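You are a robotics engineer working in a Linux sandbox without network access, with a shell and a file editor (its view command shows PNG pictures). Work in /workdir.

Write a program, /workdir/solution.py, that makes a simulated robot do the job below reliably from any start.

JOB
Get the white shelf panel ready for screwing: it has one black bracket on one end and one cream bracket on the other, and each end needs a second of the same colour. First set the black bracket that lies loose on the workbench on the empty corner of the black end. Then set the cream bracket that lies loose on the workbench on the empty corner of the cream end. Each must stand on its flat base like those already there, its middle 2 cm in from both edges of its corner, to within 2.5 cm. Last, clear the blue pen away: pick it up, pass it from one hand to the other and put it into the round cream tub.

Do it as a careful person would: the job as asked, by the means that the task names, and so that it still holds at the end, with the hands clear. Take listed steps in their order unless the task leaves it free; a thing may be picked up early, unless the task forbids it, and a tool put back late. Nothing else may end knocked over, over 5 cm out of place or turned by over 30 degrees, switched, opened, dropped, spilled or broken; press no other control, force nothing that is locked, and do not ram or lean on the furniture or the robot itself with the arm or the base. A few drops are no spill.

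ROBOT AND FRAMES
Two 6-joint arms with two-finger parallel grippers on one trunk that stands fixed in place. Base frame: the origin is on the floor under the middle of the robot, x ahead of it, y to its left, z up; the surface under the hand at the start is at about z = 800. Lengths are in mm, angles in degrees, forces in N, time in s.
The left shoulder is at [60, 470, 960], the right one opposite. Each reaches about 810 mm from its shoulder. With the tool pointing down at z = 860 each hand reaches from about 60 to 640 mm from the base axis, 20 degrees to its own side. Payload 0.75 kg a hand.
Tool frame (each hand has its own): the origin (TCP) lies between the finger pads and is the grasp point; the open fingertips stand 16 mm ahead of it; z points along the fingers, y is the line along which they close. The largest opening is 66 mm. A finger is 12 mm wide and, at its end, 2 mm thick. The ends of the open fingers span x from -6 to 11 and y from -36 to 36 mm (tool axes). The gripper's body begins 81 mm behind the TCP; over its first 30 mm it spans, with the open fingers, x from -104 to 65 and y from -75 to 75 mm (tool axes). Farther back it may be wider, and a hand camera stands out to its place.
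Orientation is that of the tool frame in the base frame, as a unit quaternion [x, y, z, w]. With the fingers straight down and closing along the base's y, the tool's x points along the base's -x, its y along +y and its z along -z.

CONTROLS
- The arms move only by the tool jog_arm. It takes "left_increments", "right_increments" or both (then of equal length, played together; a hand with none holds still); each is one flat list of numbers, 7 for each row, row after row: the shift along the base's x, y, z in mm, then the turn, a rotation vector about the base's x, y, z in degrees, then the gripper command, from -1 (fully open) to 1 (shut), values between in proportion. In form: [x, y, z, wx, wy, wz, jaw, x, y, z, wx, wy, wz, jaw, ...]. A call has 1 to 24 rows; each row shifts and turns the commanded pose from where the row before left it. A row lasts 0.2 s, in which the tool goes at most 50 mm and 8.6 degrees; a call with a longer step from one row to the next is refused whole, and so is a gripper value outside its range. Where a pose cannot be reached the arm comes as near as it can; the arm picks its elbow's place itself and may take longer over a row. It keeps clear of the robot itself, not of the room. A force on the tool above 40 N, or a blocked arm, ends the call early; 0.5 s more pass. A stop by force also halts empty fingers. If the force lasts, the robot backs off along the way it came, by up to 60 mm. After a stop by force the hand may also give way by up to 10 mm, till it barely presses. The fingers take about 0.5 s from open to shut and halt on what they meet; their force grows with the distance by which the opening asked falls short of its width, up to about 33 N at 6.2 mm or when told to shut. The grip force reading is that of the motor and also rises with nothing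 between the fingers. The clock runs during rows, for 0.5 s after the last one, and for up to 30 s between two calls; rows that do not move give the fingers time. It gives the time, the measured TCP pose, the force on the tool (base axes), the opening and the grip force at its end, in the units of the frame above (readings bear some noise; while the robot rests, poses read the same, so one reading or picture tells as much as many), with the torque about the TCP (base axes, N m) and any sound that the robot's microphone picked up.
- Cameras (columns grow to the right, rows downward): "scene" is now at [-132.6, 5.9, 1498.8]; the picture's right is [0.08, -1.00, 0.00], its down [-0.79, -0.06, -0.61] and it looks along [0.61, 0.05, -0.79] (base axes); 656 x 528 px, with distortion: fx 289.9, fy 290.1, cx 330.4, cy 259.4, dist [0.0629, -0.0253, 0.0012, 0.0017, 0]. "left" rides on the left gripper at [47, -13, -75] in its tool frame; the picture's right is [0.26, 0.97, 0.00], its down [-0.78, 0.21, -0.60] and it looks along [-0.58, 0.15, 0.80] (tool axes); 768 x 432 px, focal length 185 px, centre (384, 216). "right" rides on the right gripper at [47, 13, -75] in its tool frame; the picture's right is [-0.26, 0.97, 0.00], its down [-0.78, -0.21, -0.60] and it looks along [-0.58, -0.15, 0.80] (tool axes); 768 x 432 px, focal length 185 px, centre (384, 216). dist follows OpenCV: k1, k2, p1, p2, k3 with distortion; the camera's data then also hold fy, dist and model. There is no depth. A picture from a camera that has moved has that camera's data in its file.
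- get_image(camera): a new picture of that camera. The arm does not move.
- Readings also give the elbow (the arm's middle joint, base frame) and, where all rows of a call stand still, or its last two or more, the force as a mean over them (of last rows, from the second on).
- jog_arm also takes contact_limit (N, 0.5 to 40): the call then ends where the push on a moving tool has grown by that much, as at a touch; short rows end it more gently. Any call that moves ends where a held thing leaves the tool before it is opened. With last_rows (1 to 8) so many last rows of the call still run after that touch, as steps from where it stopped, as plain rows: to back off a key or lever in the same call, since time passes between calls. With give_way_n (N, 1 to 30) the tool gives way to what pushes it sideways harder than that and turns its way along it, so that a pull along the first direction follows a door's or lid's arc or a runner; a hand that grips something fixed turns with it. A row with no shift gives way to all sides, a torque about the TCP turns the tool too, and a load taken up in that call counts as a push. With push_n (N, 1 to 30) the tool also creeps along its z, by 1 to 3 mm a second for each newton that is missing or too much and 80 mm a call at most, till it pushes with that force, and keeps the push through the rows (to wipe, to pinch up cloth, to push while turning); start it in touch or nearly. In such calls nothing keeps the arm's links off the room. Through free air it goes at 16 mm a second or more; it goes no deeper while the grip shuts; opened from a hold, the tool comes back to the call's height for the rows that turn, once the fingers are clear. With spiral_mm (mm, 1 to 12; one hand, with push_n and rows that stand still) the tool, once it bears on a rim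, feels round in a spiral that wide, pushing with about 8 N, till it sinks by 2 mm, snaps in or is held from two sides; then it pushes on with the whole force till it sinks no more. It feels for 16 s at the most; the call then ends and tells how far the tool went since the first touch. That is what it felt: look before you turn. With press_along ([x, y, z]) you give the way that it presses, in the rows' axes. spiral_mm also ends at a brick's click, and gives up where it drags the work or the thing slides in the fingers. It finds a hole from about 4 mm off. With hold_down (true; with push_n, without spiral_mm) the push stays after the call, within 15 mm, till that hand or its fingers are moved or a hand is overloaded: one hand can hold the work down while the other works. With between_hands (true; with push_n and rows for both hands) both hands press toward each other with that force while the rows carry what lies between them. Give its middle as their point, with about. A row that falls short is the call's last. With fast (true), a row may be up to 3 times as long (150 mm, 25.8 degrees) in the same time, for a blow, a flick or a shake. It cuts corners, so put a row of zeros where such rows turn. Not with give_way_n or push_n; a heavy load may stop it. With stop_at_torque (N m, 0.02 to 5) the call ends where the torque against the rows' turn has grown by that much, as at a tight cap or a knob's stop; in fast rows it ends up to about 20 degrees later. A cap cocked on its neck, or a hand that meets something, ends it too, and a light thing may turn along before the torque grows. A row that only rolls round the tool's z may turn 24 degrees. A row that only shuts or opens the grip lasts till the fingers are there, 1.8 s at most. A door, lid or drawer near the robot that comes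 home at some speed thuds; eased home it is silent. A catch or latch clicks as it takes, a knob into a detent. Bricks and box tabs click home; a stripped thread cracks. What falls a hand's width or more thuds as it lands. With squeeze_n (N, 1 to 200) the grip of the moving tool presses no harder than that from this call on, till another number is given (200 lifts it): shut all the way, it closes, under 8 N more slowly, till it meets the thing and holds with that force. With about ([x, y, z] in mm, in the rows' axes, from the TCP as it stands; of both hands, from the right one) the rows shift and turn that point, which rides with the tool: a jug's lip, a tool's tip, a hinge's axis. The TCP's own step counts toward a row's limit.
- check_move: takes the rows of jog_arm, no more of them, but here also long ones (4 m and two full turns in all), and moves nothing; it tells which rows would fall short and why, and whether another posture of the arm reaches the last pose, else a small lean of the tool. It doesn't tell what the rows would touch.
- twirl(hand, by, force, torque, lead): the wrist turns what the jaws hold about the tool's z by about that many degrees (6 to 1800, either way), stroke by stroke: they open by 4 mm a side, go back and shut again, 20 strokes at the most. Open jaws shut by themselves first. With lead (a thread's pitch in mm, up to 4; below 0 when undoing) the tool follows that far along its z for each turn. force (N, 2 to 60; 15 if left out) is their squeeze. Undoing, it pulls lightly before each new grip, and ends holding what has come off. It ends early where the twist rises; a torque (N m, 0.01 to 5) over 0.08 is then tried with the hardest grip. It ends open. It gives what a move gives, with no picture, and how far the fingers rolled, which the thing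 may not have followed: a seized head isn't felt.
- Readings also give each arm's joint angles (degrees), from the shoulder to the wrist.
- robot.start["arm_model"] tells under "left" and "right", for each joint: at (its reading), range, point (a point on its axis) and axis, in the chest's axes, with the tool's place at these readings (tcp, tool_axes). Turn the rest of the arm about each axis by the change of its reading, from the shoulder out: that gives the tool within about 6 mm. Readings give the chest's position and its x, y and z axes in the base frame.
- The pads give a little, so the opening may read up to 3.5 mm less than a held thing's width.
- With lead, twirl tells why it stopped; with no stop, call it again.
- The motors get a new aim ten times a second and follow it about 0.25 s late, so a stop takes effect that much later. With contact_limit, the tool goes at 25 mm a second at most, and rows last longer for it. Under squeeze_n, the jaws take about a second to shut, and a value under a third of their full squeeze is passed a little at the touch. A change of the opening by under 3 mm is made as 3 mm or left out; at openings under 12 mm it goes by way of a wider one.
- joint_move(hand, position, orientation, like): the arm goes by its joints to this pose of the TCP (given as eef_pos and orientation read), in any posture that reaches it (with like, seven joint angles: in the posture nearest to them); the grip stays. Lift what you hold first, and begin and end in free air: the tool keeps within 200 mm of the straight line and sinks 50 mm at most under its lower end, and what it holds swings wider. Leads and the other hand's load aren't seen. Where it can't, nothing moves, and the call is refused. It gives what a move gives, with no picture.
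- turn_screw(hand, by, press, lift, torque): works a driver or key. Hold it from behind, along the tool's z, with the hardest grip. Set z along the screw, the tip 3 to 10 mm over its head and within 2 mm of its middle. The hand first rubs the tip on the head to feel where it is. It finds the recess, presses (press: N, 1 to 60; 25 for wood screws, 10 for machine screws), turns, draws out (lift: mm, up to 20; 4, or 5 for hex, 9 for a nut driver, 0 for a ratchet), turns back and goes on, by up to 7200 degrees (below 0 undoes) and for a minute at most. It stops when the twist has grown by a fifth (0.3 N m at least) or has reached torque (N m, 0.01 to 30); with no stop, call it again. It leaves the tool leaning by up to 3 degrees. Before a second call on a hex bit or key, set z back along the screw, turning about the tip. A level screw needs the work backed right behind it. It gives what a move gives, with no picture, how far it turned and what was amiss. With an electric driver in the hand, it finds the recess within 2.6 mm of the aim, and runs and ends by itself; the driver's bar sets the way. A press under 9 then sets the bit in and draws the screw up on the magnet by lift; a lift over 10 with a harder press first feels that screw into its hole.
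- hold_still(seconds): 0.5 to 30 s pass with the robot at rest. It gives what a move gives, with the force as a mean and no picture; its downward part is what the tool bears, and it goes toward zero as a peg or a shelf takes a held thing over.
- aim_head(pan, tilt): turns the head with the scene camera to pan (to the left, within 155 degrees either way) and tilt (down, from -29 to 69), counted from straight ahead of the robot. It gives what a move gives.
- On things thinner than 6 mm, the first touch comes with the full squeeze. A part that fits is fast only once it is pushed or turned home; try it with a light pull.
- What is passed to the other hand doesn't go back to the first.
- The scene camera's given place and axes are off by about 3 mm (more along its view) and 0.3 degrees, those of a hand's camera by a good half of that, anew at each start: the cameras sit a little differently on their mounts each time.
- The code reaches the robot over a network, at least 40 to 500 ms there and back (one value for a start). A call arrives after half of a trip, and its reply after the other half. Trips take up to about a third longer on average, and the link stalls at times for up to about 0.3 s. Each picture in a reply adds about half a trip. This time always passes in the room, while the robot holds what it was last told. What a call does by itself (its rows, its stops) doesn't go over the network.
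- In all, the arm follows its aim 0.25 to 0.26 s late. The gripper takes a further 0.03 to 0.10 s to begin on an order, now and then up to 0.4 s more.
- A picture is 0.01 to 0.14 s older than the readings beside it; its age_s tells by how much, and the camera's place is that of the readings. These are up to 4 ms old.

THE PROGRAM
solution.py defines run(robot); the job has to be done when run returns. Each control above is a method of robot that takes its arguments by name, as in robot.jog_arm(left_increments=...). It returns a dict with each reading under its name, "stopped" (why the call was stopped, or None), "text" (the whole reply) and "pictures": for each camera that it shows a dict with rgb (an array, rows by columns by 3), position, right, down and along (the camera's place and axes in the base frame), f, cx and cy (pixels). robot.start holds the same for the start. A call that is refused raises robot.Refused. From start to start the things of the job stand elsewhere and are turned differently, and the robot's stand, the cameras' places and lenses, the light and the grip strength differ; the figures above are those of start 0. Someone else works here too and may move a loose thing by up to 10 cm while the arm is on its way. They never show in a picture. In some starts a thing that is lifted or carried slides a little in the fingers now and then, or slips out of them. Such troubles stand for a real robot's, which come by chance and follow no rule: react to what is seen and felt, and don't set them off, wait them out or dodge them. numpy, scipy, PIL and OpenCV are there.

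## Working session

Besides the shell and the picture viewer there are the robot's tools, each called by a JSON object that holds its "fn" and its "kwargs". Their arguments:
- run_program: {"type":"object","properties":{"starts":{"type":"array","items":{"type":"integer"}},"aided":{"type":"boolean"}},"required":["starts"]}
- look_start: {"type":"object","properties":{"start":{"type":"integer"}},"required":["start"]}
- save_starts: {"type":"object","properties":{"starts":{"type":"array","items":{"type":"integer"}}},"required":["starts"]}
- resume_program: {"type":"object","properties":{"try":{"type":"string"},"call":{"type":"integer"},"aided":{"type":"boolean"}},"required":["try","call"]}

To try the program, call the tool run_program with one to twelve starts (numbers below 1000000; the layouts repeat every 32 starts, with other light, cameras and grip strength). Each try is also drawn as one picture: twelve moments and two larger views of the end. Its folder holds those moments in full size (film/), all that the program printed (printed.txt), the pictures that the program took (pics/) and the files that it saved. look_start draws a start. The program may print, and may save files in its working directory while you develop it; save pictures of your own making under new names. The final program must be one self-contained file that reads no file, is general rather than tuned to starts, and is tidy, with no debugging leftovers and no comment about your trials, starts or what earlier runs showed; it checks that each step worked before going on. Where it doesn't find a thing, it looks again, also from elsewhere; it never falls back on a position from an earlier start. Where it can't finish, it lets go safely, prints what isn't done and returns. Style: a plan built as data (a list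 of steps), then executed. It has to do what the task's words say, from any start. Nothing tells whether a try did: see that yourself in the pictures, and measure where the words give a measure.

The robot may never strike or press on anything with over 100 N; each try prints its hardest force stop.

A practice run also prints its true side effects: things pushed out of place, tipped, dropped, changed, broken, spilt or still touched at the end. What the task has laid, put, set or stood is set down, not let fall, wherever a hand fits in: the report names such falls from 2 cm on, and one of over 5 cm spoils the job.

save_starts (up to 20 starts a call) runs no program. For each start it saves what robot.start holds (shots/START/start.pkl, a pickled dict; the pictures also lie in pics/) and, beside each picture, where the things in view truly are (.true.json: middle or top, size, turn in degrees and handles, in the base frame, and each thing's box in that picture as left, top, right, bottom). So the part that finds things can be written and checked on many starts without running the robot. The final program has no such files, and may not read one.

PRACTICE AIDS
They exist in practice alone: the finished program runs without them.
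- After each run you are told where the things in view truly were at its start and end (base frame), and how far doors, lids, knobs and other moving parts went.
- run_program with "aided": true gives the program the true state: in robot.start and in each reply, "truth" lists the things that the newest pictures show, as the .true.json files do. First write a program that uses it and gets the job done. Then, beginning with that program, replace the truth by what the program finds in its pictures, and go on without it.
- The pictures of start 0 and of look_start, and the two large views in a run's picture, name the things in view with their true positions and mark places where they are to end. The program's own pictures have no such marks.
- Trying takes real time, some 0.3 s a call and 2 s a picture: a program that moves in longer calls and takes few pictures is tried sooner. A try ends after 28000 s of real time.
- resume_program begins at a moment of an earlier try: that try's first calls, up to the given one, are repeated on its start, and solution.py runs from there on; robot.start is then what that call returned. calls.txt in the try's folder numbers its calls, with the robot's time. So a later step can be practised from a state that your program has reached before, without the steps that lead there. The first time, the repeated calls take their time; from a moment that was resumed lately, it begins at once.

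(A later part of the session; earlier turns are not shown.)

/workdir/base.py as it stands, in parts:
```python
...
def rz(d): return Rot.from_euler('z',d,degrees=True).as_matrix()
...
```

View /workdir/tmp/a.png

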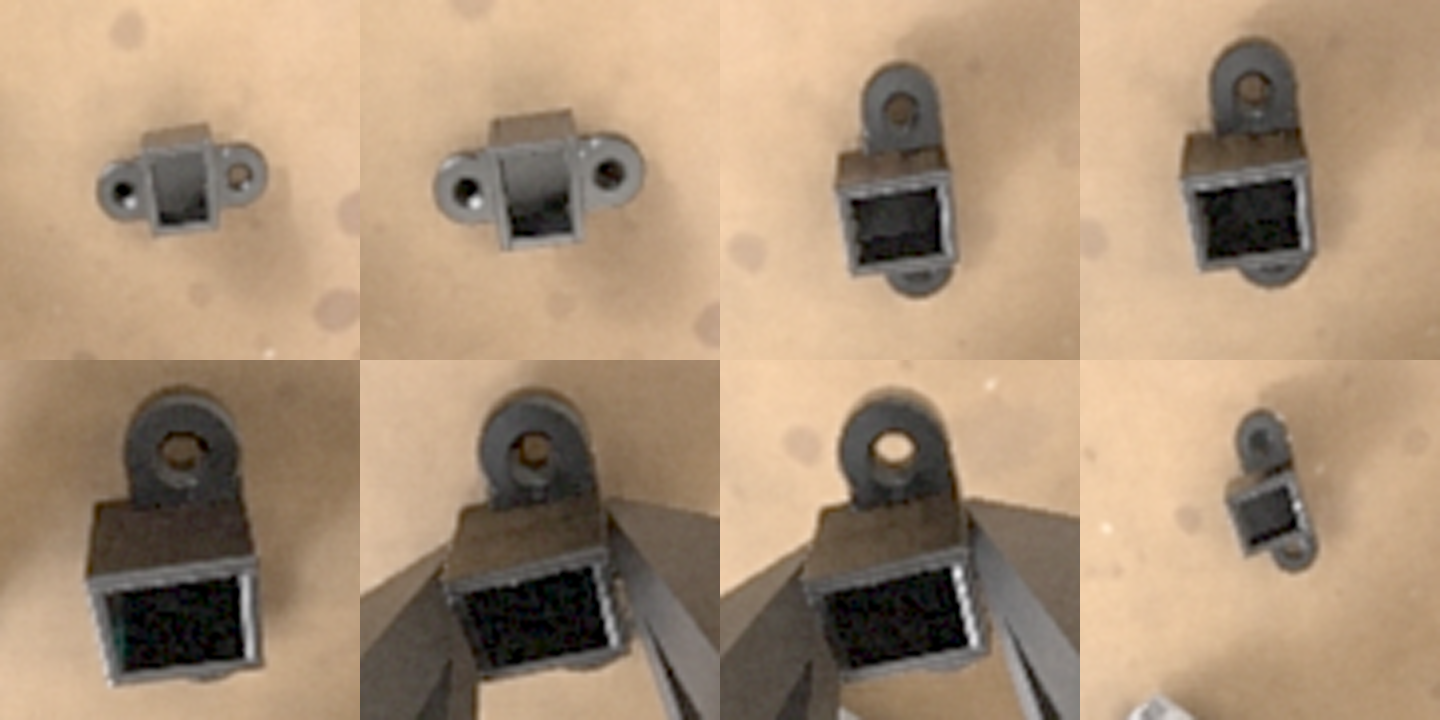

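{"fn": "run_program", "kwargs": {"starts": [1,2,3,5], "aided": true}}

```text
start 1: the program ran to its end; ended at 92 s after 104 calls; force stops 0; side effects: none; picture: runs/003_start1/film.png
truly, at the start (base frame, mm): shelf bracket middle [322.0, -207.0, 809.0], turned -84.0 degrees; shelf panel face top [382.0, 7.0, 810.0], turned -45.0 degrees; shelf bracket middle [453.0, 140.0, 809.0], turned -90.0 degrees; ballpoint pen middle [324.0, -127.0, 804.0], turned 95.0 degrees; screw tub middle [639.0, 234.0, 843.0], turned 132.0 degrees; shelf bracket middle [242.0, 91.0, 819.0], turned -90.0 degrees; shelf panel middle [382.0, 7.0, 805.0], turned -45.0 degrees; shelf bracket middle [529.0, -79.0, 819.0], turned -135.0 degrees; crumpled paper wipe middle [435.0, 407.0, 812.0], its own corners [[419.0, 455.0, 808.0], [402.0, 350.0, 805.0], [475.0, 361.0, 813.0], [450.0, 468.0, 815.0]], 67% lying open; steel pincers middle [443.0, 442.0, 805.0], turned -155.0 degrees; pincers handle middle [448.0, 456.0, 804.0], turned to -0.0 degrees (shut 0.0, open 30.0); spray button middle [705.0, 140.0, 915.0], slid to -0.0 (shut 0.0, open 4.0); sprayer collar middle [705.0, 140.0, 898.0], turned 110.0 degrees
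truly, at the end (base frame, mm): shelf bracket middle [322.0, -207.0, 809.0], turned -84.0 degrees; shelf panel face top [382.0, 7.0, 810.0], turned -45.0 degrees; shelf bracket middle [453.0, 140.0, 809.0], turned -90.0 degrees; ballpoint pen middle [324.0, -127.0, 804.0], turned 95.0 degrees; screw tub middle [639.0, 234.0, 843.0], turned 132.0 degrees; screw box middle [365.0, 579.0, 828.0], turned -66.0 degrees; crumpled paper wipe middle [435.0, 407.0, 812.0], its own corners [[419.0, 455.0, 808.0], [402.0, 350.0, 805.0], [475.0, 361.0, 813.0], [450.0, 468.0, 815.0]], 67% lying open; pincers handle middle [448.0, 456.0, 804.0], turned to -0.0 degrees (shut 0.0, open 30.0); steel pincers middle [443.0, 442.0, 805.0], turned -155.0 degrees; plastic sliver middle [479.0, 551.0, 803.0], turned -61.0 degrees; notched plastic strip middle [414.0, 686.0, 801.0], turned -64.0 degrees; marking gauge strip middle [556.0, 446.0, 804.0], turned -102.0 degrees; long drawer board middle [626.0, -454.0, 885.0], turned -6.0 degrees; long drawer board middle [626.0, -452.0, 875.0], turned -6.0 degrees; long drawer board middle [628.0, -453.0, 865.0], turned -6.0 degrees; long drawer board middle [627.0, -449.0, 855.0], turned -6.0 degrees
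truly, parts that move: pincers handle turns from 0 (shut) to 30 (open) degrees: -0 at the start, -0 to -0 on the way, -0 at the end; spray button slides from 0 (shut) to 4 (open) mm: -0 at the start, -0 to -0 on the way, -0 at the end; tape hook slides from 0 (shut) to 400 (open) mm: -0 at the start, -0 to -0 on the way, -0 at the end; battery release button slides from 0 (shut) to 4 (open) mm: -0 at the start, -0 to -0 on the way, -0 at the end
{'stopped': None, 'text': 'every row is in reach', 'every row is in reach': '', 'truth': [{'name': 'shelf bracket', 'centre': [322.0, -207.0, 809.0], 'size': [41.0, 19.0, 19.0], 'yaw': -84.0, 'tilt': 0, 'foot_top_z': [800.0, 819.0]}, {'name': 'shelf panel face', 'top': [382.0, 7.0, 810.0], 'size': [340.0, 127.0], 'yaw': -45.0}, {'name': 'shelf bracket', 'centre': [453.0, 140.0, 809.0], 'size': [41.0, 19.0, 19.0], 'yaw': -90.0, 'tilt': 0, 'foot_top_z': [800.0, 819.0]}, {'name': 'ballpoint pen', 'centre': [324.0, -127.0, 804.0], 'size': [9.0, 11.0, 134.0], 'yaw': 95.0, 'tilt': 90, 'foot_top_z': [799.0, 810.0]}, {'name': 'screw tub', 'centre': [639.0, 234.0, 843.0], 'size': [76.0, 74.0, 85.0], 'yaw': 132.0, 'tilt': 0, 'foot_top_z': [800.0, 885.0]}, {'name': 'shelf bracket', 'centre': [242.0, 91.0, 819.0], 'size': [41.0, 19.0, 19.0], 'yaw': -90.0, 'tilt': 0, 'foot_top_z': [810.0, 829.0]}, {'name': 'shelf panel', 'centre': [382.0, 7.0, 805.0], 'size': [350.0, 137.0, 10.0], 'yaw': -45.0, 'tilt': 0, 'foot_top_z': [800.0, 810.0]}, {'name': 'shelf bracket', 'centre': [529.0, -79.0, 819.0], 'size': [41.0, 19.0, 19.0], 'yaw': -135.0, 'tilt': 0, 'foot_top_z': [810.0, 829.0]}, {'name': 'crumpled paper wipe', 'centre': [435.0, 407.0, 812.0], 'corners': [[475.0, 361.0, 813.0], [450.0, 468.0, 815.0], [411.0, 457.0, 820.0], [402.0, 350.0, 805.0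]], 'top_z': 831.0, 'own_corners': [[419.0, 455.0, 808.0], [402.0, 350.0, 805.0], [475.0, 361.0, 813.0], [450.0, 468.0, 815.0]], 'lies_open': 0.67}, {'name': 'steel pincers', 'centre': [443.0, 442.0, 805.0], 'size': [171.0, 31.0, 9.0], 'yaw': -155.0, 'tilt': 0, 'foot_top_z': [800.0, 809.0]}, {'name': 'pincers handle', 'centre': [448.0, 456.0, 804.0], 'moves': 'turns', 'axis': [0.0, 0.0, -1.0], 'pivot': [493.0, 468.0, 804.0], 'now': -0.0, 'shut_open': [0.0, 30.0]}, {'name': 'spray button', 'centre': [705.0, 140.0, 915.0], 'moves': 'slides', 'axis': [0.0, 0.0, -1.0], 'now': -0.0, 'shut_open': [0.0, 4.0]}, {'name': 'sprayer collar', 'centre': [705.0, 140.0, 898.0], 'size': [24.0, 24.0, 14.0], 'yaw': 110.0, 'tilt': 0, 'foot_top_z': [891.0, 905.0]}], 'pictures': {}}
right hand would fall short: row 2 (row 2: joint 5 at its end (1 is at the shoulder); short by 455.0 mm and 0.0 degrees; no clear posture reaches the last pose from here)

start 2: the program ran to its end; ended at 93 s after 104 calls; force stops 0; side effects: none; picture: runs/003_start2/film.png
truly, at the start (base frame, mm): shelf bracket middle [296.0, -324.0, 809.0], turned 94.0 degrees; shelf panel face top [382.0, -43.0, 810.0], turned -45.0 degrees; shelf bracket middle [453.0, 90.0, 809.0], turned -90.0 degrees; ballpoint pen middle [324.0, -177.0, 804.0], turned 95.0 degrees; screw tub middle [610.0, 45.0, 843.0], turned -88.0 degrees; shelf bracket middle [242.0, 41.0, 819.0], turned -90.0 degrees; shelf panel middle [382.0, -43.0, 805.0], turned -45.0 degrees; shelf bracket middle [529.0, -129.0, 819.0], turned -135.0 degrees; crumpled paper wipe middle [435.0, 357.0, 812.0], its own corners [[419.0, 405.0, 808.0], [402.0, 300.0, 805.0], [475.0, 311.0, 813.0], [450.0, 418.0, 815.0]], 67%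 lying open; wrist loop middle [669.0, -166.0, 803.0]; long drawer board middle [626.0, -504.0, 885.0], turned -6.0 degrees; long drawer board middle [626.0, -502.0, 875.0], turned -6.0 degrees; steel pincers middle [443.0, 392.0, 805.0], turned -155.0 degrees; tape measure middle [671.0, -94.0, 818.0], turned 50.0 degrees; pincers handle middle [448.0, 406.0, 804.0], turned to -0.0 degrees (shut 0.0, open 30.0); long drawer board middle [628.0, -503.0, 865.0], turned -6.0 degrees
truly, at the end (base frame, mm): shelf bracket middle [296.0, -324.0, 809.0], turned 94.0 degrees; shelf panel face top [382.0, -43.0, 810.0], turned -45.0 degrees; shelf bracket middle [453.0, 90.0, 809.0], turned -90.0 degrees; ballpoint pen middle [322.0, -252.0, 805.0], turned -92.0 degrees; screw tub middle [610.0, 45.0, 843.0], turned -88.0 degrees; screw box middle [365.0, 529.0, 828.0], turned -66.0 degrees; crumpled paper wipe middle [435.0, 357.0, 812.0], its own corners [[419.0, 405.0, 808.0], [402.0, 300.0, 805.0], [475.0, 311.0, 813.0], [450.0, 418.0, 815.0]], 67% lying open; pincers handle middle [448.0, 406.0, 804.0], turned to -0.0 degrees (shut 0.0, open 30.0); steel pincers middle [443.0, 392.0, 805.0], turned -155.0 degrees; plastic sliver middle [479.0, 501.0, 803.0], turned -61.0 degrees; notched plastic strip middle [414.0, 636.0, 801.0], turned -64.0 degrees; long drawer board middle [626.0, -504.0, 885.0], turned -6.0 degrees; marking gauge strip middle [556.0, 396.0, 804.0], turned -102.0 degrees; long drawer board middle [626.0, -502.0, 875.0], turned -6.0 degrees; long drawer board middle [628.0, -503.0, 865.0], turned -6.0 degrees; long drawer board middle [627.0, -499.0, 855.0], turned -6.0 degrees
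truly, parts that move: pincers handle turns from 0 (shut) to 30 (open) degrees: -0 at the start, -0 to -0 on the way, -0 at the end; tape hook slides from 0 (shut) to 400 (open) mm: -0 at the start, -0 to -0 on the way, -0 at the end; spray button slides from 0 (shut) to 4 (open) mm: -0 at the start, -0 to -0 on the way, -0 at the end; battery release button slides from 0 (shut) to 4 (open) mm: -0 at the start, -0 to -0 on the way, -0 at the end
e', 'top': [382.0, -43.0, 810.0], 'size': [340.0, 127.0], 'yaw': -45.0}, {'name': 'shelf bracket', 'centre': [453.0, 90.0, 809.0], 'size': [41.0, 19.0, 19.0], 'yaw': -90.0, 'tilt': 0, 'foot_top_z': [800.0, 819.0]}, {'name': 'ballpoint pen', 'centre': [324.0, -177.0, 804.0], 'size': [9.0, 11.0, 134.0], 'yaw': 95.0, 'tilt': 90, 'foot_top_z': [799.0, 810.0]}, {'name': 'screw tub', 'centre': [610.0, 45.0, 843.0], 'size': [76.0, 74.0, 85.0], 'yaw': -88.0, 'tilt': 0, 'foot_top_z': [800.0, 885.0]}, {'name': 'shelf bracket', 'centre': [242.0, 41.0, 819.0], 'size': [41.0, 19.0, 19.0], 'yaw': -90.0, 'tilt': 0, 'foot_top_z': [810.0, 829.0]}, {'name': 'shelf panel', 'centre': [382.0, -43.0, 805.0], 'size': [350.0, 137.0, 10.0], 'yaw': -45.0, 'tilt': 0, 'foot_top_z': [800.0, 810.0]}, {'name': 'shelf bracket', 'centre': [529.0, -129.0, 819.0], 'size': [41.0, 19.0, 19.0], 'yaw': -135.0, 'tilt': 0, 'foot_top_z': [810.0, 829.0]}, {'name': 'crumpled paper wipe', 'centre': [435.0, 357.0, 812.0], 'corners': [[475.0, 311.0, 813.0], [450.0, 418.0, 815.0], [411.0, 407.0, 820.0], [402.0, 300.0, 805.0]], 'top_z': 831.0, 'own_corners': [[419.0, 405.0, 808.0], [402.0, 300.0, 805.0], [475.0, 311.0, 813.0], [450.0, 418.0, 815.0]], 'lies_open': 0.67}, {'name': 'wrist loop', 'centre': [669.0, -166.0, 803.0], 'corners': [[673.0, -131.0, 808.0], [665.0, -130.0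, 808.0], [661.0, -199.0, 802.0], [669.0, -199.0, 802.0]], 'top_z': 808.0}, {'name': 'long drawer board', 'centre': [626.0, -504.0, 885.0], 'size': [580.0, 128.0, 10.0], 'yaw': -6.0, 'tilt': 0, 'foot_top_z': [880.0, 890.0]}, {'name': 'long drawer board', 'centre': [626.0, -502.0, 875.0], 'size': [580.0, 128.0, 10.0], 'yaw': -6.0, 'tilt': 0, 'foot_top_z': [870.0, 880.0]}, {'name': 'steel pincers', 'centre': [443.0, 392.0, 805.0], 'size': [171.0, 31.0, 9.0], 'yaw': -155.0, 'tilt': 0, 'foot_top_z': [800.0, 809.0]}, {'name': 'tape measure', 'centre': [671.0, -94.0, 818.0], 'size': [66.0, 64.0, 36.0], 'yaw': 50.0, 'tilt': 0, 'foot_top_z': [800.0, 836.0]}, {'name': 'pincers handle', 'centre': [448.0, 406.0, 804.0], 'moves': 'turns', 'axis': [0.0, 0.0, -1.0], 'pivot': [493.0, 418.0, 804.0], 'now': -0.0, 'shut_open': [0.0, 30.0]}, {'name': 'long drawer board', 'centre': [628.0, -503.0, 865.0], 'size': [580.0, 128.0, 10.0], 'yaw': -6.0, 'tilt': 0, 'foot_top_z': [860.0, 870.0]}], 'pictures': {}}
right hand would fall short: row 2 (row 2: the arm is stretched; short by 427.0 mm and 0.0 degrees; no clear posture reaches the last pose from here)

start 3: the program ran to its end; ended at 106 s after 104 calls; force stops 0; side effects: none; picture: runs/003_start3/film.png
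truly, at the start (base frame, mm): shelf bracket middle [410.0, -386.0, 809.0], turned -168.0 degrees; shelf panel face top [382.0, -143.0, 810.0], turned -45.0 degrees; shelf bracket middle [452.0, -10.0, 809.0], turned -90.0 degrees; ballpoint pen middle [324.0, -277.0, 804.0], turned 95.0 degrees; screw tub middle [614.0, -59.0, 843.0], turned 178.0 degrees; shelf bracket middle [242.0, -59.0, 819.0], turned -90.0 degrees; shelf panel middle [382.0, -143.0, 805.0], turned -45.0 degrees; crumpled paper wipe middle [435.0, 257.0, 812.0], its own corners [[419.0, 305.0, 808.0], [402.0, 200.0, 805.0], [475.0, 211.0, 813.0], [450.0, 318.0, 815.0]], 67% lying open; shelf bracket middle [529.0, -229.0, 819.0], turned -135.0 degrees; steel pincers middle [443.0, 292.0, 805.0], turned -155.0 degrees; pincers handle middle [448.0, 306.0, 804.0], turned to -0.0 degrees (shut 0.0, open 30.0); long drawer board middle [626.0, -604.0, 885.0], turned -6.0 degrees; long drawer board middle [626.0, -602.0, 875.0], turned -6.0 degrees; spray button middle [705.0, -10.0, 915.0], slid to -0.0 (shut 0.0, open 4.0); long drawer board middle [628.0, -603.0, 865.0], turned -6.0 degrees; sprayer collar middle [705.0, -10.0, 898.0], turned 110.0 degrees
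truly, at the end (base frame, mm): shelf bracket middle [410.0, -386.0, 809.0], turned -168.0 degrees; shelf panel face top [382.0, -143.0, 810.0], turned -45.0 degrees; shelf bracket middle [452.0, -10.0, 809.0], turned -90.0 degrees; ballpoint pen middle [324.0, -277.0, 804.0], turned 95.0 degrees; screw tub middle [614.0, -59.0, 843.0], turned 178.0 degrees; screw box middle [364.0, 429.0, 828.0], turned -66.0 degrees; notched plastic strip middle [414.0, 536.0, 801.0], turned -64.0 degrees; plastic sliver middle [479.0, 401.0, 803.0], turned -61.0 degrees; pincers handle middle [448.0, 306.0, 804.0], turned to -0.0 degrees (shut 0.0, open 30.0); steel pincers middle [443.0, 292.0, 805.0], turned -155.0 degrees; crumpled paper wipe middle [435.0, 257.0, 812.0], its own corners [[419.0, 305.0, 808.0], [402.0, 200.0, 805.0], [475.0, 211.0, 813.0], [450.0, 318.0, 815.0]], 67% lying open
truly, parts that move: pincers handle turns from 0 (shut) to 30 (open) degrees: -0 at the start, -0 to -0 on the way, -0 at the end; spray button slides from 0 (shut) to 4 (open) mm: -0 at the start, -0 to -0 on the way, -0 at the end; tape hook slides from 0 (shut) to 400 (open) mm: -0 at the start, -0 to -0 on the way, -0 at the end
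lf panel face', 'top': [382.0, -143.0, 810.0], 'size': [340.0, 127.0], 'yaw': -45.0}, {'name': 'shelf bracket', 'centre': [452.0, -10.0, 809.0], 'size': [41.0, 19.0, 19.0], 'yaw': -90.0, 'tilt': 0, 'foot_top_z': [800.0, 819.0]}, {'name': 'ballpoint pen', 'centre': [324.0, -277.0, 804.0], 'size': [9.0, 11.0, 134.0], 'yaw': 95.0, 'tilt': 90, 'foot_top_z': [799.0, 810.0]}, {'name': 'screw tub', 'centre': [614.0, -59.0, 843.0], 'size': [76.0, 74.0, 85.0], 'yaw': 178.0, 'tilt': 0, 'foot_top_z': [800.0, 885.0]}, {'name': 'shelf bracket', 'centre': [242.0, -59.0, 819.0], 'size': [41.0, 19.0, 19.0], 'yaw': -90.0, 'tilt': 0, 'foot_top_z': [810.0, 829.0]}, {'name': 'shelf panel', 'centre': [382.0, -143.0, 805.0], 'size': [350.0, 137.0, 10.0], 'yaw': -45.0, 'tilt': 0, 'foot_top_z': [800.0, 810.0]}, {'name': 'crumpled paper wipe', 'centre': [435.0, 257.0, 812.0], 'corners': [[475.0, 211.0, 813.0], [450.0, 318.0, 815.0], [411.0, 307.0, 820.0], [402.0, 200.0, 805.0]], 'top_z': 831.0, 'own_corners': [[419.0, 305.0, 808.0], [402.0, 200.0, 805.0], [475.0, 211.0, 813.0], [450.0, 318.0, 815.0]], 'lies_open': 0.67}, {'name': 'shelf bracket', 'centre': [529.0, -229.0, 819.0], 'size': [41.0, 19.0, 19.0], 'yaw': -135.0, 'tilt': 0, 'foot_top_z': [810.0, 829.0]}, {'name': 'steel pincers', 'centre': [443.0, 292.0, 805.0], 'size': [171.0, 31.0, 9.0], 'yaw': -155.0, 'tilt': 0, 'foot_top_z': [800.0, 809.0]}, {'name': 'pincers handle', 'centre': [448.0, 306.0, 804.0], 'moves': 'turns', 'axis': [0.0, 0.0, -1.0], 'pivot': [493.0, 318.0, 804.0], 'now': -0.0, 'shut_open': [0.0, 30.0]}, {'name': 'long drawer board', 'centre': [626.0, -604.0, 885.0], 'size': [580.0, 128.0, 10.0], 'yaw': -6.0, 'tilt': 0, 'foot_top_z': [880.0, 890.0]}, {'name': 'long drawer board', 'centre': [626.0, -602.0, 875.0], 'size': [580.0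, 128.0, 10.0], 'yaw': -6.0, 'tilt': 0, 'foot_top_z': [870.0, 880.0]}, {'name': 'spray button', 'centre': [705.0, -10.0, 915.0], 'moves': 'slides', 'axis': [0.0, 0.0, -1.0], 'now': -0.0, 'shut_open': [0.0, 4.0]}, {'name': 'long drawer board', 'centre': [628.0, -603.0, 865.0], 'size': [580.0, 128.0, 10.0], 'yaw': -6.0, 'tilt': 0, 'foot_top_z': [860.0, 870.0]}, {'name': 'sprayer collar', 'centre': [705.0, -10.0, 898.0], 'size': [24.0, 24.0, 14.0], 'yaw': 110.0, 'tilt': 0, 'foot_top_z': [891.0, 905.0]}], 'pictures': {}}
right hand would fall short: row 2 (row 2: joint 5 at its end (1 is at the shoulder); short by 435.0 mm and 0.0 degrees; no clear posture reaches the last pose from here)

start 5: the program ran to its end; ended at 117 s after 104 calls; force stops 0; side effects: none; picture: runs/003_start5/film.png
truly, at the start (base frame, mm): shelf bracket middle [307.0, -323.0, 809.0], turned -46.0 degrees; shelf panel face top [382.0, -93.0, 810.0], turned -45.0 degrees; shelf bracket middle [453.0, 40.0, 809.0], turned -90.0 degrees; ballpoint pen middle [324.0, -227.0, 804.0], turned 95.0 degrees; screw tub middle [633.0, 118.0, 843.0], turned 92.0 degrees; shelf bracket middle [242.0, -9.0, 819.0], turned -90.0 degrees; shelf panel middle [382.0, -93.0, 805.0], turned -45.0 degrees; shelf bracket middle [529.0, -179.0, 819.0], turned -135.0 degrees; crumpled paper wipe middle [435.0, 308.0, 812.0], its own corners [[419.0, 355.0, 808.0], [402.0, 250.0, 805.0], [475.0, 261.0, 813.0], [450.0, 368.0, 815.0]], 67% lying open; wrist loop middle [669.0, -216.0, 803.0]; tape measure middle [671.0, -144.0, 818.0], turned 50.0 degrees; steel pincers middle [443.0, 342.0, 805.0], turned -155.0 degrees; pincers handle middle [448.0, 356.0, 804.0], turned to -0.0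 degrees (shut 0.0, open 30.0); spray button middle [705.0, 41.0, 915.0], slid to -0.0 (shut 0.0, open 4.0)
truly, at the end (base frame, mm): shelf bracket middle [307.0, -323.0, 809.0], turned -46.0 degrees; shelf panel face top [382.0, -93.0, 810.0], turned -45.0 degrees; shelf bracket middle [453.0, 40.0, 809.0], turned -90.0 degrees; ballpoint pen middle [324.0, -227.0, 804.0], turned 95.0 degrees; screw tub middle [633.0, 118.0, 843.0], turned 92.0 degrees; screw box middle [364.0, 480.0, 828.0], turned -66.0 degrees; notched plastic strip middle [414.0, 586.0, 801.0], turned -64.0 degrees; pincers handle middle [448.0, 356.0, 804.0], turned to -0.0 degrees (shut 0.0, open 30.0); plastic sliver middle [479.0, 451.0, 803.0], turned -61.0 degrees; crumpled paper wipe middle [435.0, 308.0, 812.0], its own corners [[419.0, 355.0, 808.0], [402.0, 250.0, 805.0], [475.0, 261.0, 813.0], [450.0, 368.0, 815.0]], 67% lying open; steel pincers middle [443.0, 342.0, 805.0], turned -155.0 degrees; long drawer board middle [626.0, -553.0, 885.0], turned -6.0 degrees; long drawer board middle [626.0, -551.0, 875.0], turned -6.0 degrees; marking gauge strip middle [556.0, 346.0, 804.0], turned -102.0 degrees
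truly, parts that move: pincers handle turns from 0 (shut) to 30 (open) degrees: -0 at the start, -0 to -0 on the way, -0 at the end; spray button slides from 0 (shut) to 4 (open) mm: -0 at the start, -0 to -0 on the way, -0 at the end; tape hook slides from 0 (shut) to 400 (open) mm: -0 at the start, -0 to -0 on the way, -0 at the end; battery release button slides from 0 (shut) to 4 (open) mm: -0 at the start, -0 to -0 on the way, -0 at the end
{'stopped': None, 'text': 'every row is in reach', 'every row is in reach': '', 'truth': [{'name': 'shelf bracket', 'centre': [307.0, -323.0, 809.0], 'size': [41.0, 19.0, 19.0], 'yaw': -46.0, 'tilt': 0, 'foot_top_z': [800.0, 819.0]}, {'name': 'shelf panel face', 'top': [382.0, -93.0, 810.0], 'size': [340.0, 127.0], 'yaw': -45.0}, {'name': 'shelf bracket', 'centre': [453.0, 40.0, 809.0], 'size': [41.0, 19.0, 19.0], 'yaw': -90.0, 'tilt': 0, 'foot_top_z': [800.0, 819.0]}, {'name': 'ballpoint pen', 'centre': [324.0, -227.0, 804.0], 'size': [9.0, 11.0, 134.0], 'yaw': 95.0, 'tilt': 90, 'foot_top_z': [799.0, 810.0]}, {'name': 'screw tub', 'centre': [633.0, 118.0, 843.0], 'size': [76.0, 74.0, 85.0], 'yaw': 92.0, 'tilt': 0, 'foot_top_z': [800.0, 885.0]}, {'name': 'shelf bracket', 'centre': [242.0, -9.0, 819.0], 'size': [41.0, 19.0, 19.0], 'yaw': -90.0, 'tilt': 0, 'foot_top_z': [810.0, 829.0]}, {'name': 'shelf panel', 'centre': [382.0, -93.0, 805.0], 'size': [350.0, 137.0, 10.0], 'yaw': -45.0, 'tilt': 0, 'foot_top_z': [800.0, 810.0]}, {'name': 'shelf bracket', 'centre': [529.0, -179.0, 819.0], 'size': [41.0, 19.0, 19.0], 'yaw': -135.0, 'tilt': 0, 'foot_top_z': [810.0, 829.0]}, {'name': 'crumpled paper wipe', 'centre': [435.0, 308.0, 812.0], 'corners': [[475.0, 261.0, 813.0], [450.0, 368.0, 815.0], [411.0, 357.0, 820.0], [402.0, 250.0, 805.0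]], 'top_z': 831.0, 'own_corners': [[419.0, 355.0, 808.0], [402.0, 250.0, 805.0], [475.0, 261.0, 813.0], [450.0, 368.0, 815.0]], 'lies_open': 0.67}, {'name': 'wrist loop', 'centre': [669.0, -216.0, 803.0], 'corners': [[673.0, -181.0, 808.0], [665.0, -179.0, 808.0], [661.0, -249.0, 802.0], [669.0, -248.0, 802.0]], 'top_z': 808.0}, {'name': 'tape measure', 'centre': [671.0, -144.0, 818.0], 'size': [66.0, 64.0, 36.0], 'yaw': 50.0, 'tilt': 0, 'foot_top_z': [800.0, 836.0]}, {'name': 'steel pincers', 'centre': [443.0, 342.0, 805.0], 'size': [171.0, 31.0, 9.0], 'yaw': -155.0, 'tilt': 0, 'foot_top_z': [800.0, 809.0]}, {'name': 'pincers handle', 'centre': [448.0, 356.0, 804.0], 'moves': 'turns', 'axis': [0.0, 0.0, -1.0], 'pivot': [493.0, 368.0, 804.0], 'now': -0.0, 'shut_open': [0.0, 30.0]}, {'name': 'spray button', 'centre': [705.0, 41.0, 915.0], 'moves': 'slides', 'axis': [0.0, 0.0, -1.0], 'now': -0.0, 'shut_open': [0.0, 4.0]}], 'pictures': {}}
right hand would fall short: row 2 (row 2: the arm is stretched; short by 439.0 mm and 0.0 degrees; no clear posture reaches the last pose from here)
```

```bash
cd /workdir && cat > kin.py <<'E'
import numpy as np, cv2
from scipy.spatial.transform import Rotation as Rot
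def rod(v): return cv2.Rodrigues(np.asarray(v,float))[0]
def rvec(R): return Rot.from_matrix(R).as_rotvec()
J=[0,1,3,4,5,6]
class Chain:
    def __init__(s,m,chest=(0,-0.1,959.9)):
        s.at=np.array(m['at'])[J]; s.pt=np.array(m['point'])[J]+chest; ax=np.array(m['axis'])[J]; s.ax=ax/np.linalg.norm(ax,axis=1)[:,None]
        s.tcp=np.array(m['tcp'])+chest; s.R=Rot.from_matrix(np.array(m['tool_axes']).T).as_matrix(); s.rng=np.array(m['range'])[J]
    def fk(s,q,jac=False):
        R=np.eye(3);t=np.zeros(3);P=[];A=[]
        for a,p,d in zip(s.ax,s.pt,np.radians(q-s.at)):
            P.append(R@p+t);A.append(R@a);r=rod(a*d);t=t+R@(p-r@p);R=R@r
        p=R@s.tcp+t
        if jac: A=np.array(A); return p,R@s.R,np.vstack([np.cross(A,p-np.array(P)).T,200*A.T])
        return p,R@s.R
    def ik(s,p,R,q):
        q=np.array(q,float)
        for _ in range(40):
            a,B,Jm=s.fk(q,True);e=np.r_[p-a,200*rvec(R@B.T)]
            if np.linalg.norm(e)<.02:break
            q+=np.degrees(np.linalg.solve(Jm.T@Jm+25*np.eye(6),Jm.T@e))
        return q
E
python3 - <<'E'
import pickle,numpy as np
from kin import *
np.set_printoptions(precision=2,suppress=True,linewidth=200)
for st in(1,2,3,5):
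    m,rec=pickle.load(open(f'runs/003_start{st}/rec.pkl','rb'))
    for h in('right','left'):
        c=Chain(m[h]);prev=None;D=[];L=[];E=[]
        for hh,(p,R),r in rec:
            if hh!=h: continue
            q=np.array(r[h+'_joint angles'])[J];qc=c.ik(p,R,q)
            pm=np.array(r[h+'_eef_pos']);Rm=Rot.from_quat(r[h+'_orientation']).as_matrix()
            a,B=c.fk(q);E.append(np.r_[a-pm,np.degrees(rvec(B@Rm.T))])
            if r['stopped']: print(r['stopped'])
            if prev is not None:
                D.append(q-prev);L.append(qc-q)
                if st==1 and h=='left': print(q,'d',q-prev,'lag',qc-q,r[h+'_finger_gap'])
            prev=q
        D=np.array(D);L=np.array(L)
        print(st,h,'fkerr',np.abs(E).max(0))
        print('   +',np.array([np.median(L[D[:,j]>.5,j]) for j in range(6)]),np.array([np.std(L[D[:,j]>.5,j]) for j in range(6)]))
        print('   -',np.array([np.median(L[D[:,j]<-.5,j]) for j in range(6)]),np.array([np.std(L[D[:,j]<-.5,j]) for j in range(6)]))
E
```

```text
1 right fkerr [0.43 0.66 0.56 0.09 0.17 0.14]
   + [0.22 0.04 0.29 0.31 0.33 0.32] [0.13 0.24 0.28 0.09 0.19 0.16]
   - [-0.16 -2.24 -1.13  0.03 -0.56 -0.17] [0.1  0.34 0.33 0.1  0.36 0.15]
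[  0.1 -27.8 105.8   0.  103.    0.2] d [-0.2 -0.2  0.2  0.   0.2 -0.1] lag [-0.14 -0.94 -0.21 -0.    0.18 -0.3 ] 0.0
[  0.1 -27.8 105.8   0.  103.    0.2] d [0. 0. 0. 0. 0. 0.] lag [-0.14 -0.94 -0.21 -0.    0.18 -0.3 ] 33.0
[  0.1 -27.8 105.8   0.  103.    0.2] d [0. 0. 0. 0. 0. 0.] lag [-0.14 -0.94 -0.21 -0.    0.18 -0.3 ] 65.9
[ 26.2 -16.7 106.7   4.7  71.7 -14.1] d [ 26.1  11.1   0.9   4.7 -31.3 -14.3] lag [ 0.15  0.34 -0.96  0.18 -0.45 -0.41] 65.9
[39.6 19.8 88.5  0.4 52.9 -0.7] d [ 13.4  36.5 -18.2  -4.3 -18.8  13.4] lag [ 0.4   0.14 -1.23 -0.4  -0.08  0.63] 65.9
[39.7 26.4 93.8  0.4 40.2 -0.6] d [  0.1   6.6   5.3   0.  -12.7   0.1] lag [ 0.3  -0.34  0.23 -0.39 -0.25  0.52] 65.9
[39.8 25.1 92.4  0.3 45.4 -0.4] d [ 0.1 -1.3 -1.4 -0.1  5.2  0.2] lag [ 0.2  -2.47 -1.23 -0.3   0.83  0.33] 65.9
[42.3 21.4 97.2 -0.9 43.9  2.8] d [ 2.5 -3.7  4.8 -1.2 -1.5  3.2] lag [ 0.32 -2.63  0.13 -0.38  0.07  0.51] 65.9
[ 39.6  17.7 102.7   0.2  42.   -0.7] d [-2.7 -3.7  5.5  1.1 -1.9 -3.5] lag [-0.12 -2.22 -0.3   0.07  0.15 -0.06] 65.9
[43.4 20.2 96.5 -1.4 44.1  4.3] d [ 3.8  2.5 -6.2 -1.6  2.1  5. ] lag [ 0.2  -0.27 -1.   -0.34  0.56  0.26] 65.9
[41.2 24.  90.6 -0.6 46.2  1.4] d [-2.2  3.8 -5.9  0.8  2.1 -2.9] lag [-0.22 -0.24 -1.28  0.15  0.75 -0.25] 65.9
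[40.2 21.3 86.   0.  55.7  0.1] d [-1.  -2.7 -4.6  0.6  9.5 -1.3] lag [-0.2  -2.39 -1.1   0.    0.53 -0.17] 65.9
[44.1  7.5 82.7  2.9 73.  -8.8] d [  3.9 -13.8  -3.3   2.9  17.3  -8.9] lag [ 0.34 -2.33 -0.65  0.19  0.04 -0.33] 65.9
[ 52.7   1.2 113.    0.2  48.1  -0.5] d [  8.6  -6.3  30.3  -2.7 -24.9   8.3] lag [ 0.41 -2.29  0.25 -0.2  -0.23  0.42] 65.9
[ 53.1   6.8 120.5  -0.1  33.1   0.1] d [  0.4   5.6   7.5  -0.3 -15.    0.6] lag [ 0.01 -0.12  0.44  0.1  -0.68 -0.17] 65.9
[ 53.2   4.6 118.3  -0.1  39.8   0.2] d [ 0.1 -2.2 -2.2  0.   6.7  0.1] lag [-0.09 -2.3  -0.72  0.1   0.36 -0.28] 65.9
[ 57.2   1.6 121.1  -2.2  39.5   5.7] d [ 4.  -3.   2.8 -2.1 -0.3  5.5] lag [ 0.29 -2.21  0.11 -0.14  0.01  0.15] 65.9
[ 54.7  -2.7 126.1  -1.1  38.7   2.2] d [-2.5 -4.3  5.   1.1 -0.8 -3.5] lag [-0.4  -2.23  0.18  0.46 -0.01 -0.66] 65.9
[ 58.2   1.  120.4  -2.7  39.5   7. ] d [ 3.5  3.7 -5.7 -1.6  0.8  4.8] lag [ 0.24 -0.16 -0.98 -0.13  0.39  0.11] 65.9
[ 54.5   3.8 116.6  -0.9  40.4   1.8] d [-3.7  2.8 -3.8  1.8  0.9 -5.2] lag [-0.38 -0.14 -0.78  0.37  0.15 -0.52] 65.9
[ 53.4   0.1 111.2  -0.3  51.4   0.3] d [-1.1 -3.7 -5.4  0.6 11.  -1.5] lag [-0.29 -2.51 -0.47  0.3   0.31 -0.37] 65.9
[52.3  2.2 89.8 -0.6 59.   1.1] d [ -1.1   2.1 -21.4  -0.3   7.6   0.8] lag [-0.16 -0.15 -1.   -0.06  0.19  0.16] 65.9
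[51.2 18.2 87.  -0.1 46.   0.2] d [ -1.1  16.   -2.8   0.5 -13.   -0.9] lag [-0.2  -0.14 -0.87  0.11 -0.15 -0.27] 65.9
[51.2 23.6 93.5 -0.1 33.3  0.1] d [  0.    5.4   6.5   0.  -12.7  -0.1] lag [-0.2  -0.11  0.43  0.1  -0.69 -0.17] 65.9
[51.  23.1 91.1  0.  38.9 -0.1] d [-0.2 -0.5 -2.4  0.1  5.6 -0.2] lag [-0.   -2.72 -0.53  0.01  0.19  0.03] 65.9
[53.6 20.  95.  -2.  37.6  3.9] d [ 2.6 -3.1  3.9 -2.  -1.3  4. ] lag [ 0.56 -2.82  0.53 -0.6  -0.21  0.84] 65.9
[ 51.6  15.8 100.9  -0.5  35.6   0.7] d [-2.  -4.2  5.9  1.5 -2.  -3.2] lag [ 0.03 -2.73  0.77 -0.04 -0.3   0.23] 65.9
[54.7 18.9 94.1 -2.9 38.   5.5] d [ 3.1  3.1 -6.8 -2.4  2.4  4.8] lag [ 0.24 -0.3  -0.75 -0.28  0.19  0.35] 65.9
[52.1 21.9 89.3 -0.9 39.6  1.5] d [-2.6  3.  -4.8  2.   1.6 -4. ] lag [-0.3  -0.12 -0.95  0.28  0.31 -0.39] 65.9
[51.2 19.8 84.5 -0.1 48.7  0.1] d [-0.9 -2.1 -4.8  0.8  9.1 -1.4] lag [-0.2  -2.58 -1.02  0.11  0.64 -0.17] 65.9
[  43.4   10.2  105.9 -128.6   22.1  134.6] d [  -7.8   -9.6   21.4 -128.5  -26.6  134.5] lag [ 0.02 -0.55  0.32 -1.55  0.95  1.04] 65.9
[  26.2   18.1   93.1 -175.2   10.2  175.3] d [-17.2   7.9 -12.8 -46.6 -11.9  40.7] lag [-0.52 -0.32 -0.89 -5.01 -0.26  4.85] 65.9
[  26.4   24.9   98.4 -175.4   22.5  175.5] d [ 0.2  6.8  5.3 -0.2 12.3  0.2] lag [-0.72 -0.39  0.08 -4.71  0.44  4.55] 65.9
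[  26.4   23.5   96.6 -174.    16.7  174. ] d [ 0.  -1.4 -1.8  1.4 -5.8 -1.5] lag [-0.72 -2.73 -0.74 -6.14 -0.12  6.08] 65.9
[  27.3   19.   102.6 -174.8   18.9  175.3] d [ 0.9 -4.5  6.  -0.8  2.2  1.3] lag [ 0.22 -2.67  0.25  0.2   0.3  -0.14] 65.9
[  26.9   18.   103.9 -175.4   19.   175.6] d [-0.4 -1.   1.3 -0.6  0.1  0.3] lag [ -3.28  -3.78   2.16 -10.57   1.33   9.59] 65.9
[  31.3   19.    99.9 -160.4   18.6  161.9] d [  4.4   1.   -4.   15.   -0.4 -13.7] lag [ -2.53  -1.9    1.75 -10.31   0.32   9.79] 65.9
[  29.7   23.4   93.  -163.5   15.6  164.4] d [-1.6  4.4 -6.9 -3.1 -3.   2.5] lag [ -2.83  -1.88   1.65 -12.45   0.56  11.86] 65.9
[  28.7   21.5   87.4 -149.1    6.2  149.5] d [ -1.   -1.9  -5.6  14.4  -9.4 -14.9] lag [ -3.02  -4.91   2.59 -31.26   0.33  30.8 ] 65.9
[  0.  -27.6 105.5  -0.1 103.    0. ] d [ -28.7  -49.1   18.1  149.    96.8 -149.5] lag [-0.04 -1.14  0.09  0.1   0.18 -0.1 ] 65.9
1 left fkerr [0.62 0.6  0.77 0.12 0.11 0.17]
   + [ 0.26 -0.16  0.24  0.11  0.31  0.39] [0.79 0.58 0.61 8.1  0.22 3.12]
   - [-0.21 -2.47 -0.87 -0.38 -0.15 -0.21] [0.91 0.85 1.05 4.09 0.4  7.77]
2 right fkerr [0.5  0.57 0.79 0.11 0.15 0.11]
   + [ 0.33 -0.07  0.12  0.18  0.36  0.28] [0.16 0.18 0.15 0.14 0.2  0.12]
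   - [-0.13 -2.34 -1.13 -0.2  -0.28 -0.24] [0.08 0.36 0.24 0.15 0.18 0.15]
2 left fkerr [0.46 0.5  0.98 0.21 0.14 0.16]
   + [ 0.25 -0.22  0.26  0.24  0.08  0.51] [0.49 0.41 0.51 9.19 0.37 3.57]
   - [-0.26 -2.72 -0.77 -0.29 -0.25 -0.25] [0.66 0.7  0.69 3.86 0.45 8.68]
3 right fkerr [0.66 0.54 0.7  0.14 0.15 0.09]
   + [ 0.23  0.04 -0.11  0.33  0.52  0.13] [0.15 0.16 0.26 0.1  0.16 0.23]
   - [-0.25 -1.85 -1.14 -0.06 -0.04 -0.45] [0.17 0.26 0.22 0.24 0.19 0.28]
3 left fkerr [0.75 0.64 0.94 0.12 0.16 0.16]
   + [ 0.16 -0.41  0.51  0.24  0.02  0.49] [0.15 0.32 0.45 2.46 0.41 2.43]
   - [-0.23 -2.79 -0.66 -0.32 -0.51 -0.42] [0.21 0.52 0.63 2.78 0.52 2.04]
5 right fkerr [0.49 0.72 0.71 0.14 0.14 0.11]
   + [ 0.3  -0.25  0.47 -0.1   0.29  0.43] [0.24 0.31 0.65 0.06 0.27 0.34]
   - [-0.22 -2.23 -0.74 -0.42 -0.44  0.07] [0.13 0.45 0.37 0.23 0.34 0.15]
5 left fkerr [0.5  0.56 0.67 0.15 0.14 0.1 ]
   + [ 0.22 -0.42  0.5   0.14  0.25  0.38] [ 0.46  0.6   0.73 10.35  0.36  3.54]
   - [-0.28 -2.72 -0.76 -0.23 -0.5  -0.25] [0.53 0.89 0.92 3.67 0.67 9.61]
```

```bash
cd /workdir && cat > view0.py <<'E'
import numpy as np, cv2
class View:
    def __init__(s,p):
        s.rgb=p['rgb'];s.o=np.array(p['position'],float);s.R=np.array([p['right'],p['down'],p['along']],float).T
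        s.f=np.array([p['f'],p.get('fy',p['f'])]);s.c=np.array([p['cx'],p['cy']]);s.d=np.array(p.get('dist',np.zeros(5)),float)
    def proj(s,P):
        q=(np.asarray(P,float)-s.o)@s.R;x=q[...,0]/np.maximum(q[...,2],1);y=q[...,1]/np.maximum(q[...,2],1);r=x*x+y*y;k1,k2,p1,p2,k3=s.d
        g=1+r*(k1+r*(k2+r*k3))
        return np.stack([x*g+2*p1*x*y+p2*(r+2*x*x),y*g+p1*(r+2*y*y)+2*p2*x*y],-1)*s.f+s.c
E
python3 - <<'E'
import pickle,numpy as np,cv2
from view0 import *; from base import rz
out=[]
for st in(3,5):
    log=pickle.load(open(f'runs/003_start{st}/log.pkl','rb'))
    T=log[0][2]['truth']
    k=0
    for tag,c,r,last in log:
        if tag!='low' or c=='scene': continue
        k+=1
        if k in(3,6) or (st==5 and k in (1,2)): continue
        v=View(r['pictures'][c]);im=v.rgb[...,::-1].copy()
        for t in T:
            if t['name'] in('shelf panel',):
                C=np.array([[175,68.5,5],[-175,68.5,5],[-175,-68.5,5],[175,-68.5,5],[175,68.5,5]])@rz(t['yaw']).T+t['centre']
                P=np.vstack([np.linspace(C[i],C[i+1],30) for i in range(4)])
                for u in v.proj(P): cv2.circle(im,tuple(int(x) for x in u.round()),1,(0,0,255),-1)
            elif t['name'] in('shelf bracket','ballpoint pen'):
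                cv2.drawMarker(im,tuple(int(x) for x in v.proj(t['centre']).round()),(0,255,0),0,10)
            elif t['name']=='screw tub':
                a=np.linspace(0,6.28,40);P=np.c_[38*np.cos(a),38*np.sin(a),42+0*a]+t['centre']
                for u in v.proj(P): cv2.circle(im,tuple(int(x) for x in u.round()),1,(0,0,255),-1)
        out.append(im)
cv2.imwrite('tmp/a.png',np.vstack([np.hstack(out[k:k+2]) for k in range(0,len(out),2)]))
E
```

```text
(no output)
```

View /workdir/tmp/a.png

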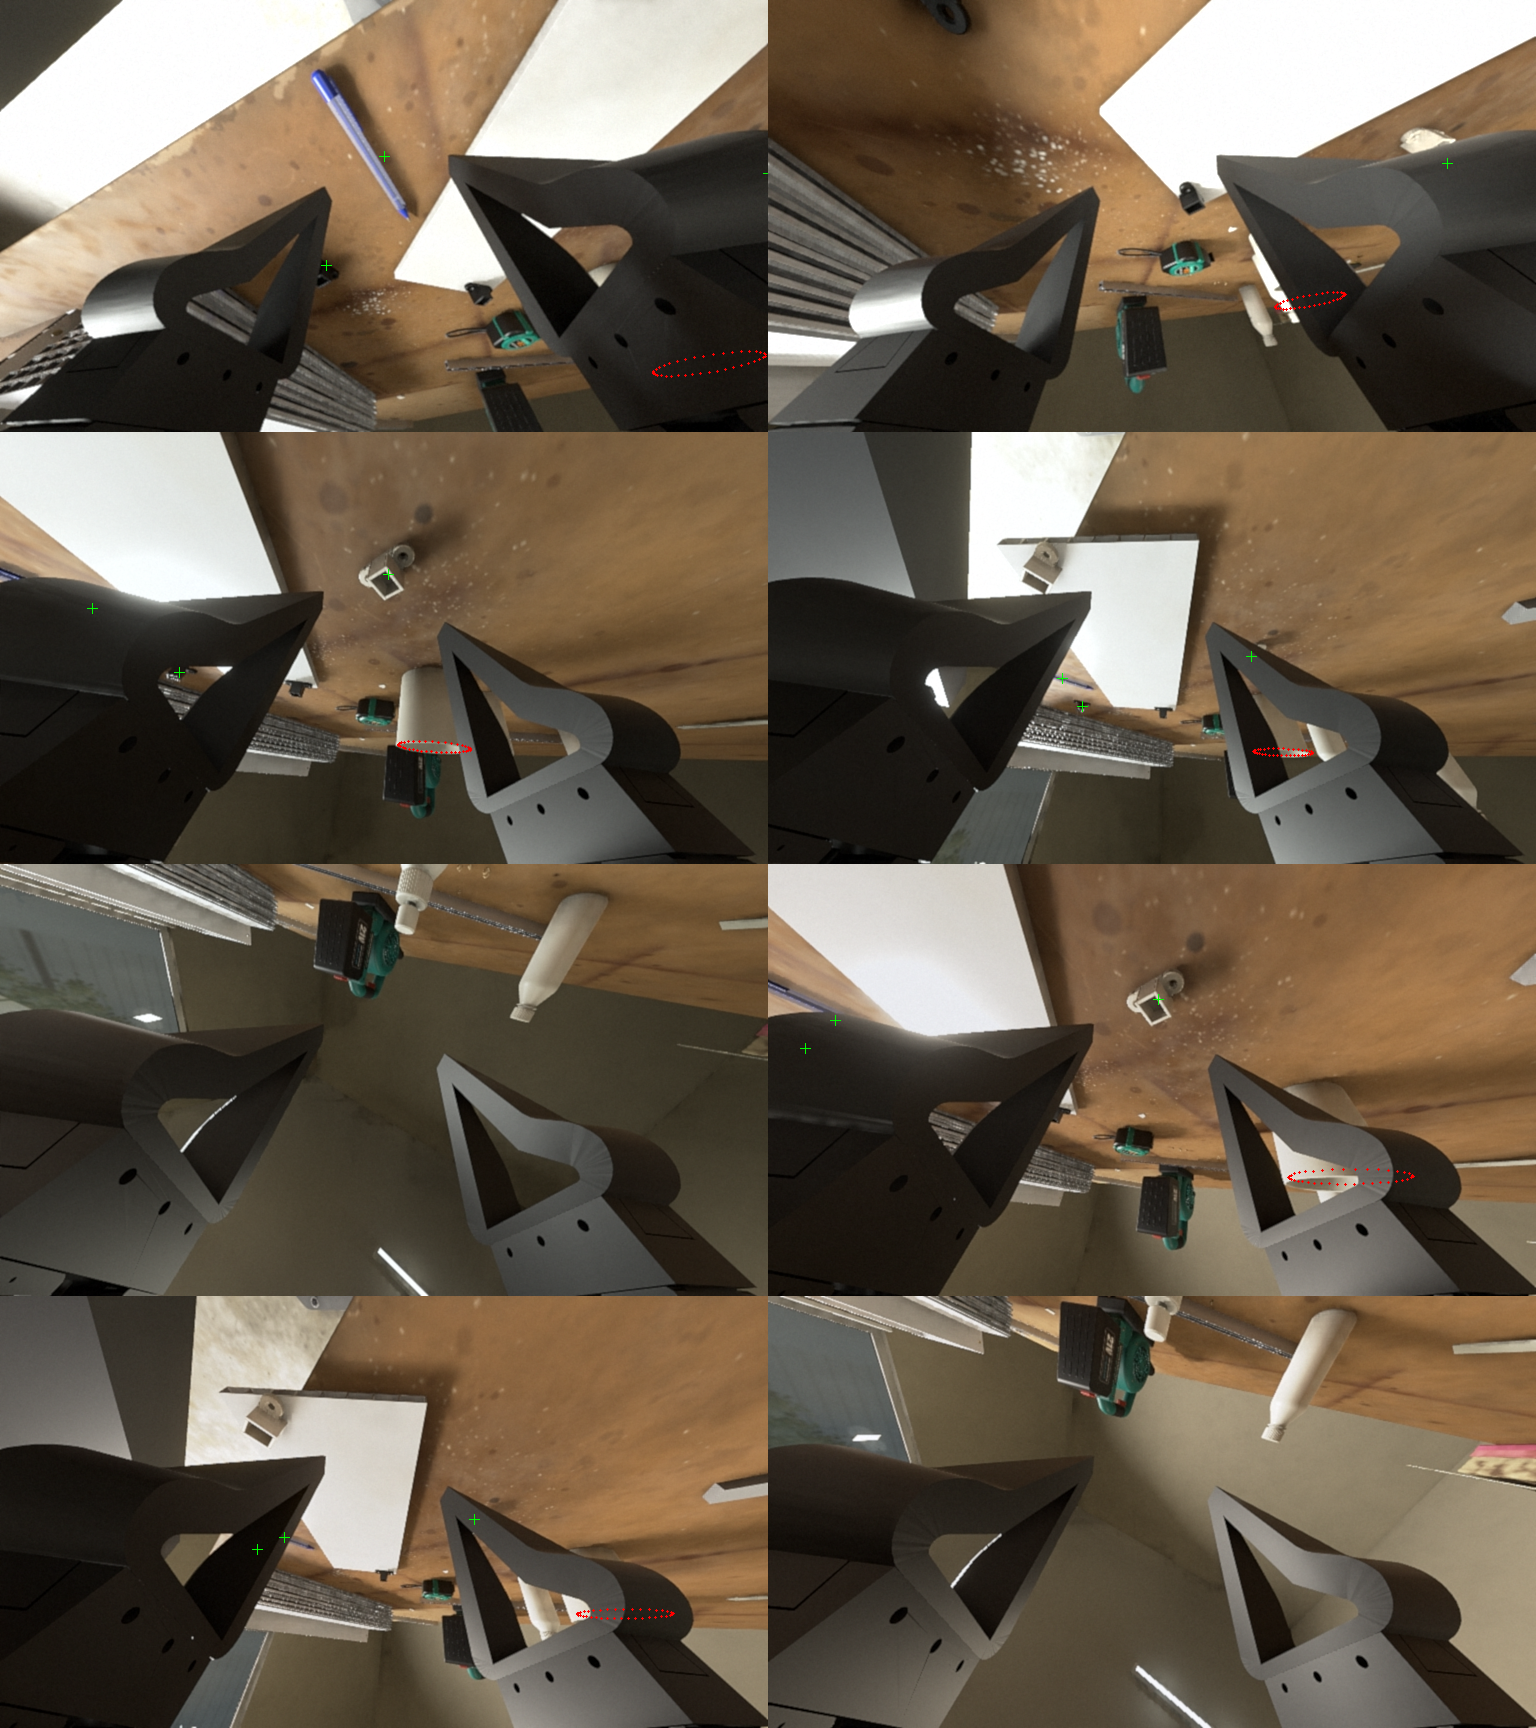

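```bash
cd /workdir && python3 - <<'E'
import pickle,numpy as np,cv2
log=pickle.load(open('runs/003_start1/log.pkl','rb'))
ims=[r['pictures'][c]['rgb'][...,::-1].copy() for tag,c,r,l in log if tag=='jaw' and c=='right']
out=[]
for im in (ims[0],ims[2]):
    im=(255*(im/255.)**0.6).astype(np.uint8)[130:]
    im=cv2.resize(im,None,fx=2,fy=2,interpolation=cv2.INTER_CUBIC)
    for x in range(0,768,50): cv2.line(im,(2*x,0),(2*x,8),(0,0,255)); cv2.putText(im,str(x),(2*x,20),0,.4,(0,0,255))
    out.append(im)
cv2.imwrite('tmp/a.png',np.vstack(out))
sc=[r['pictures'][c]['rgb'][...,::-1].copy() for tag,c,r,l in log if tag=='low' and c=='scene']
sc=[cv2.resize(s[90:330,140:500],None,fx=2,fy=2,interpolation=cv2.INTER_CUBIC) for s in (sc[1],sc[3],sc[4],sc[6])]
cv2.imwrite('tmp/b.png',np.vstack([np.hstack(sc[:2]),np.hstack(sc[2:])]))
E
```

```text
(no output)
```

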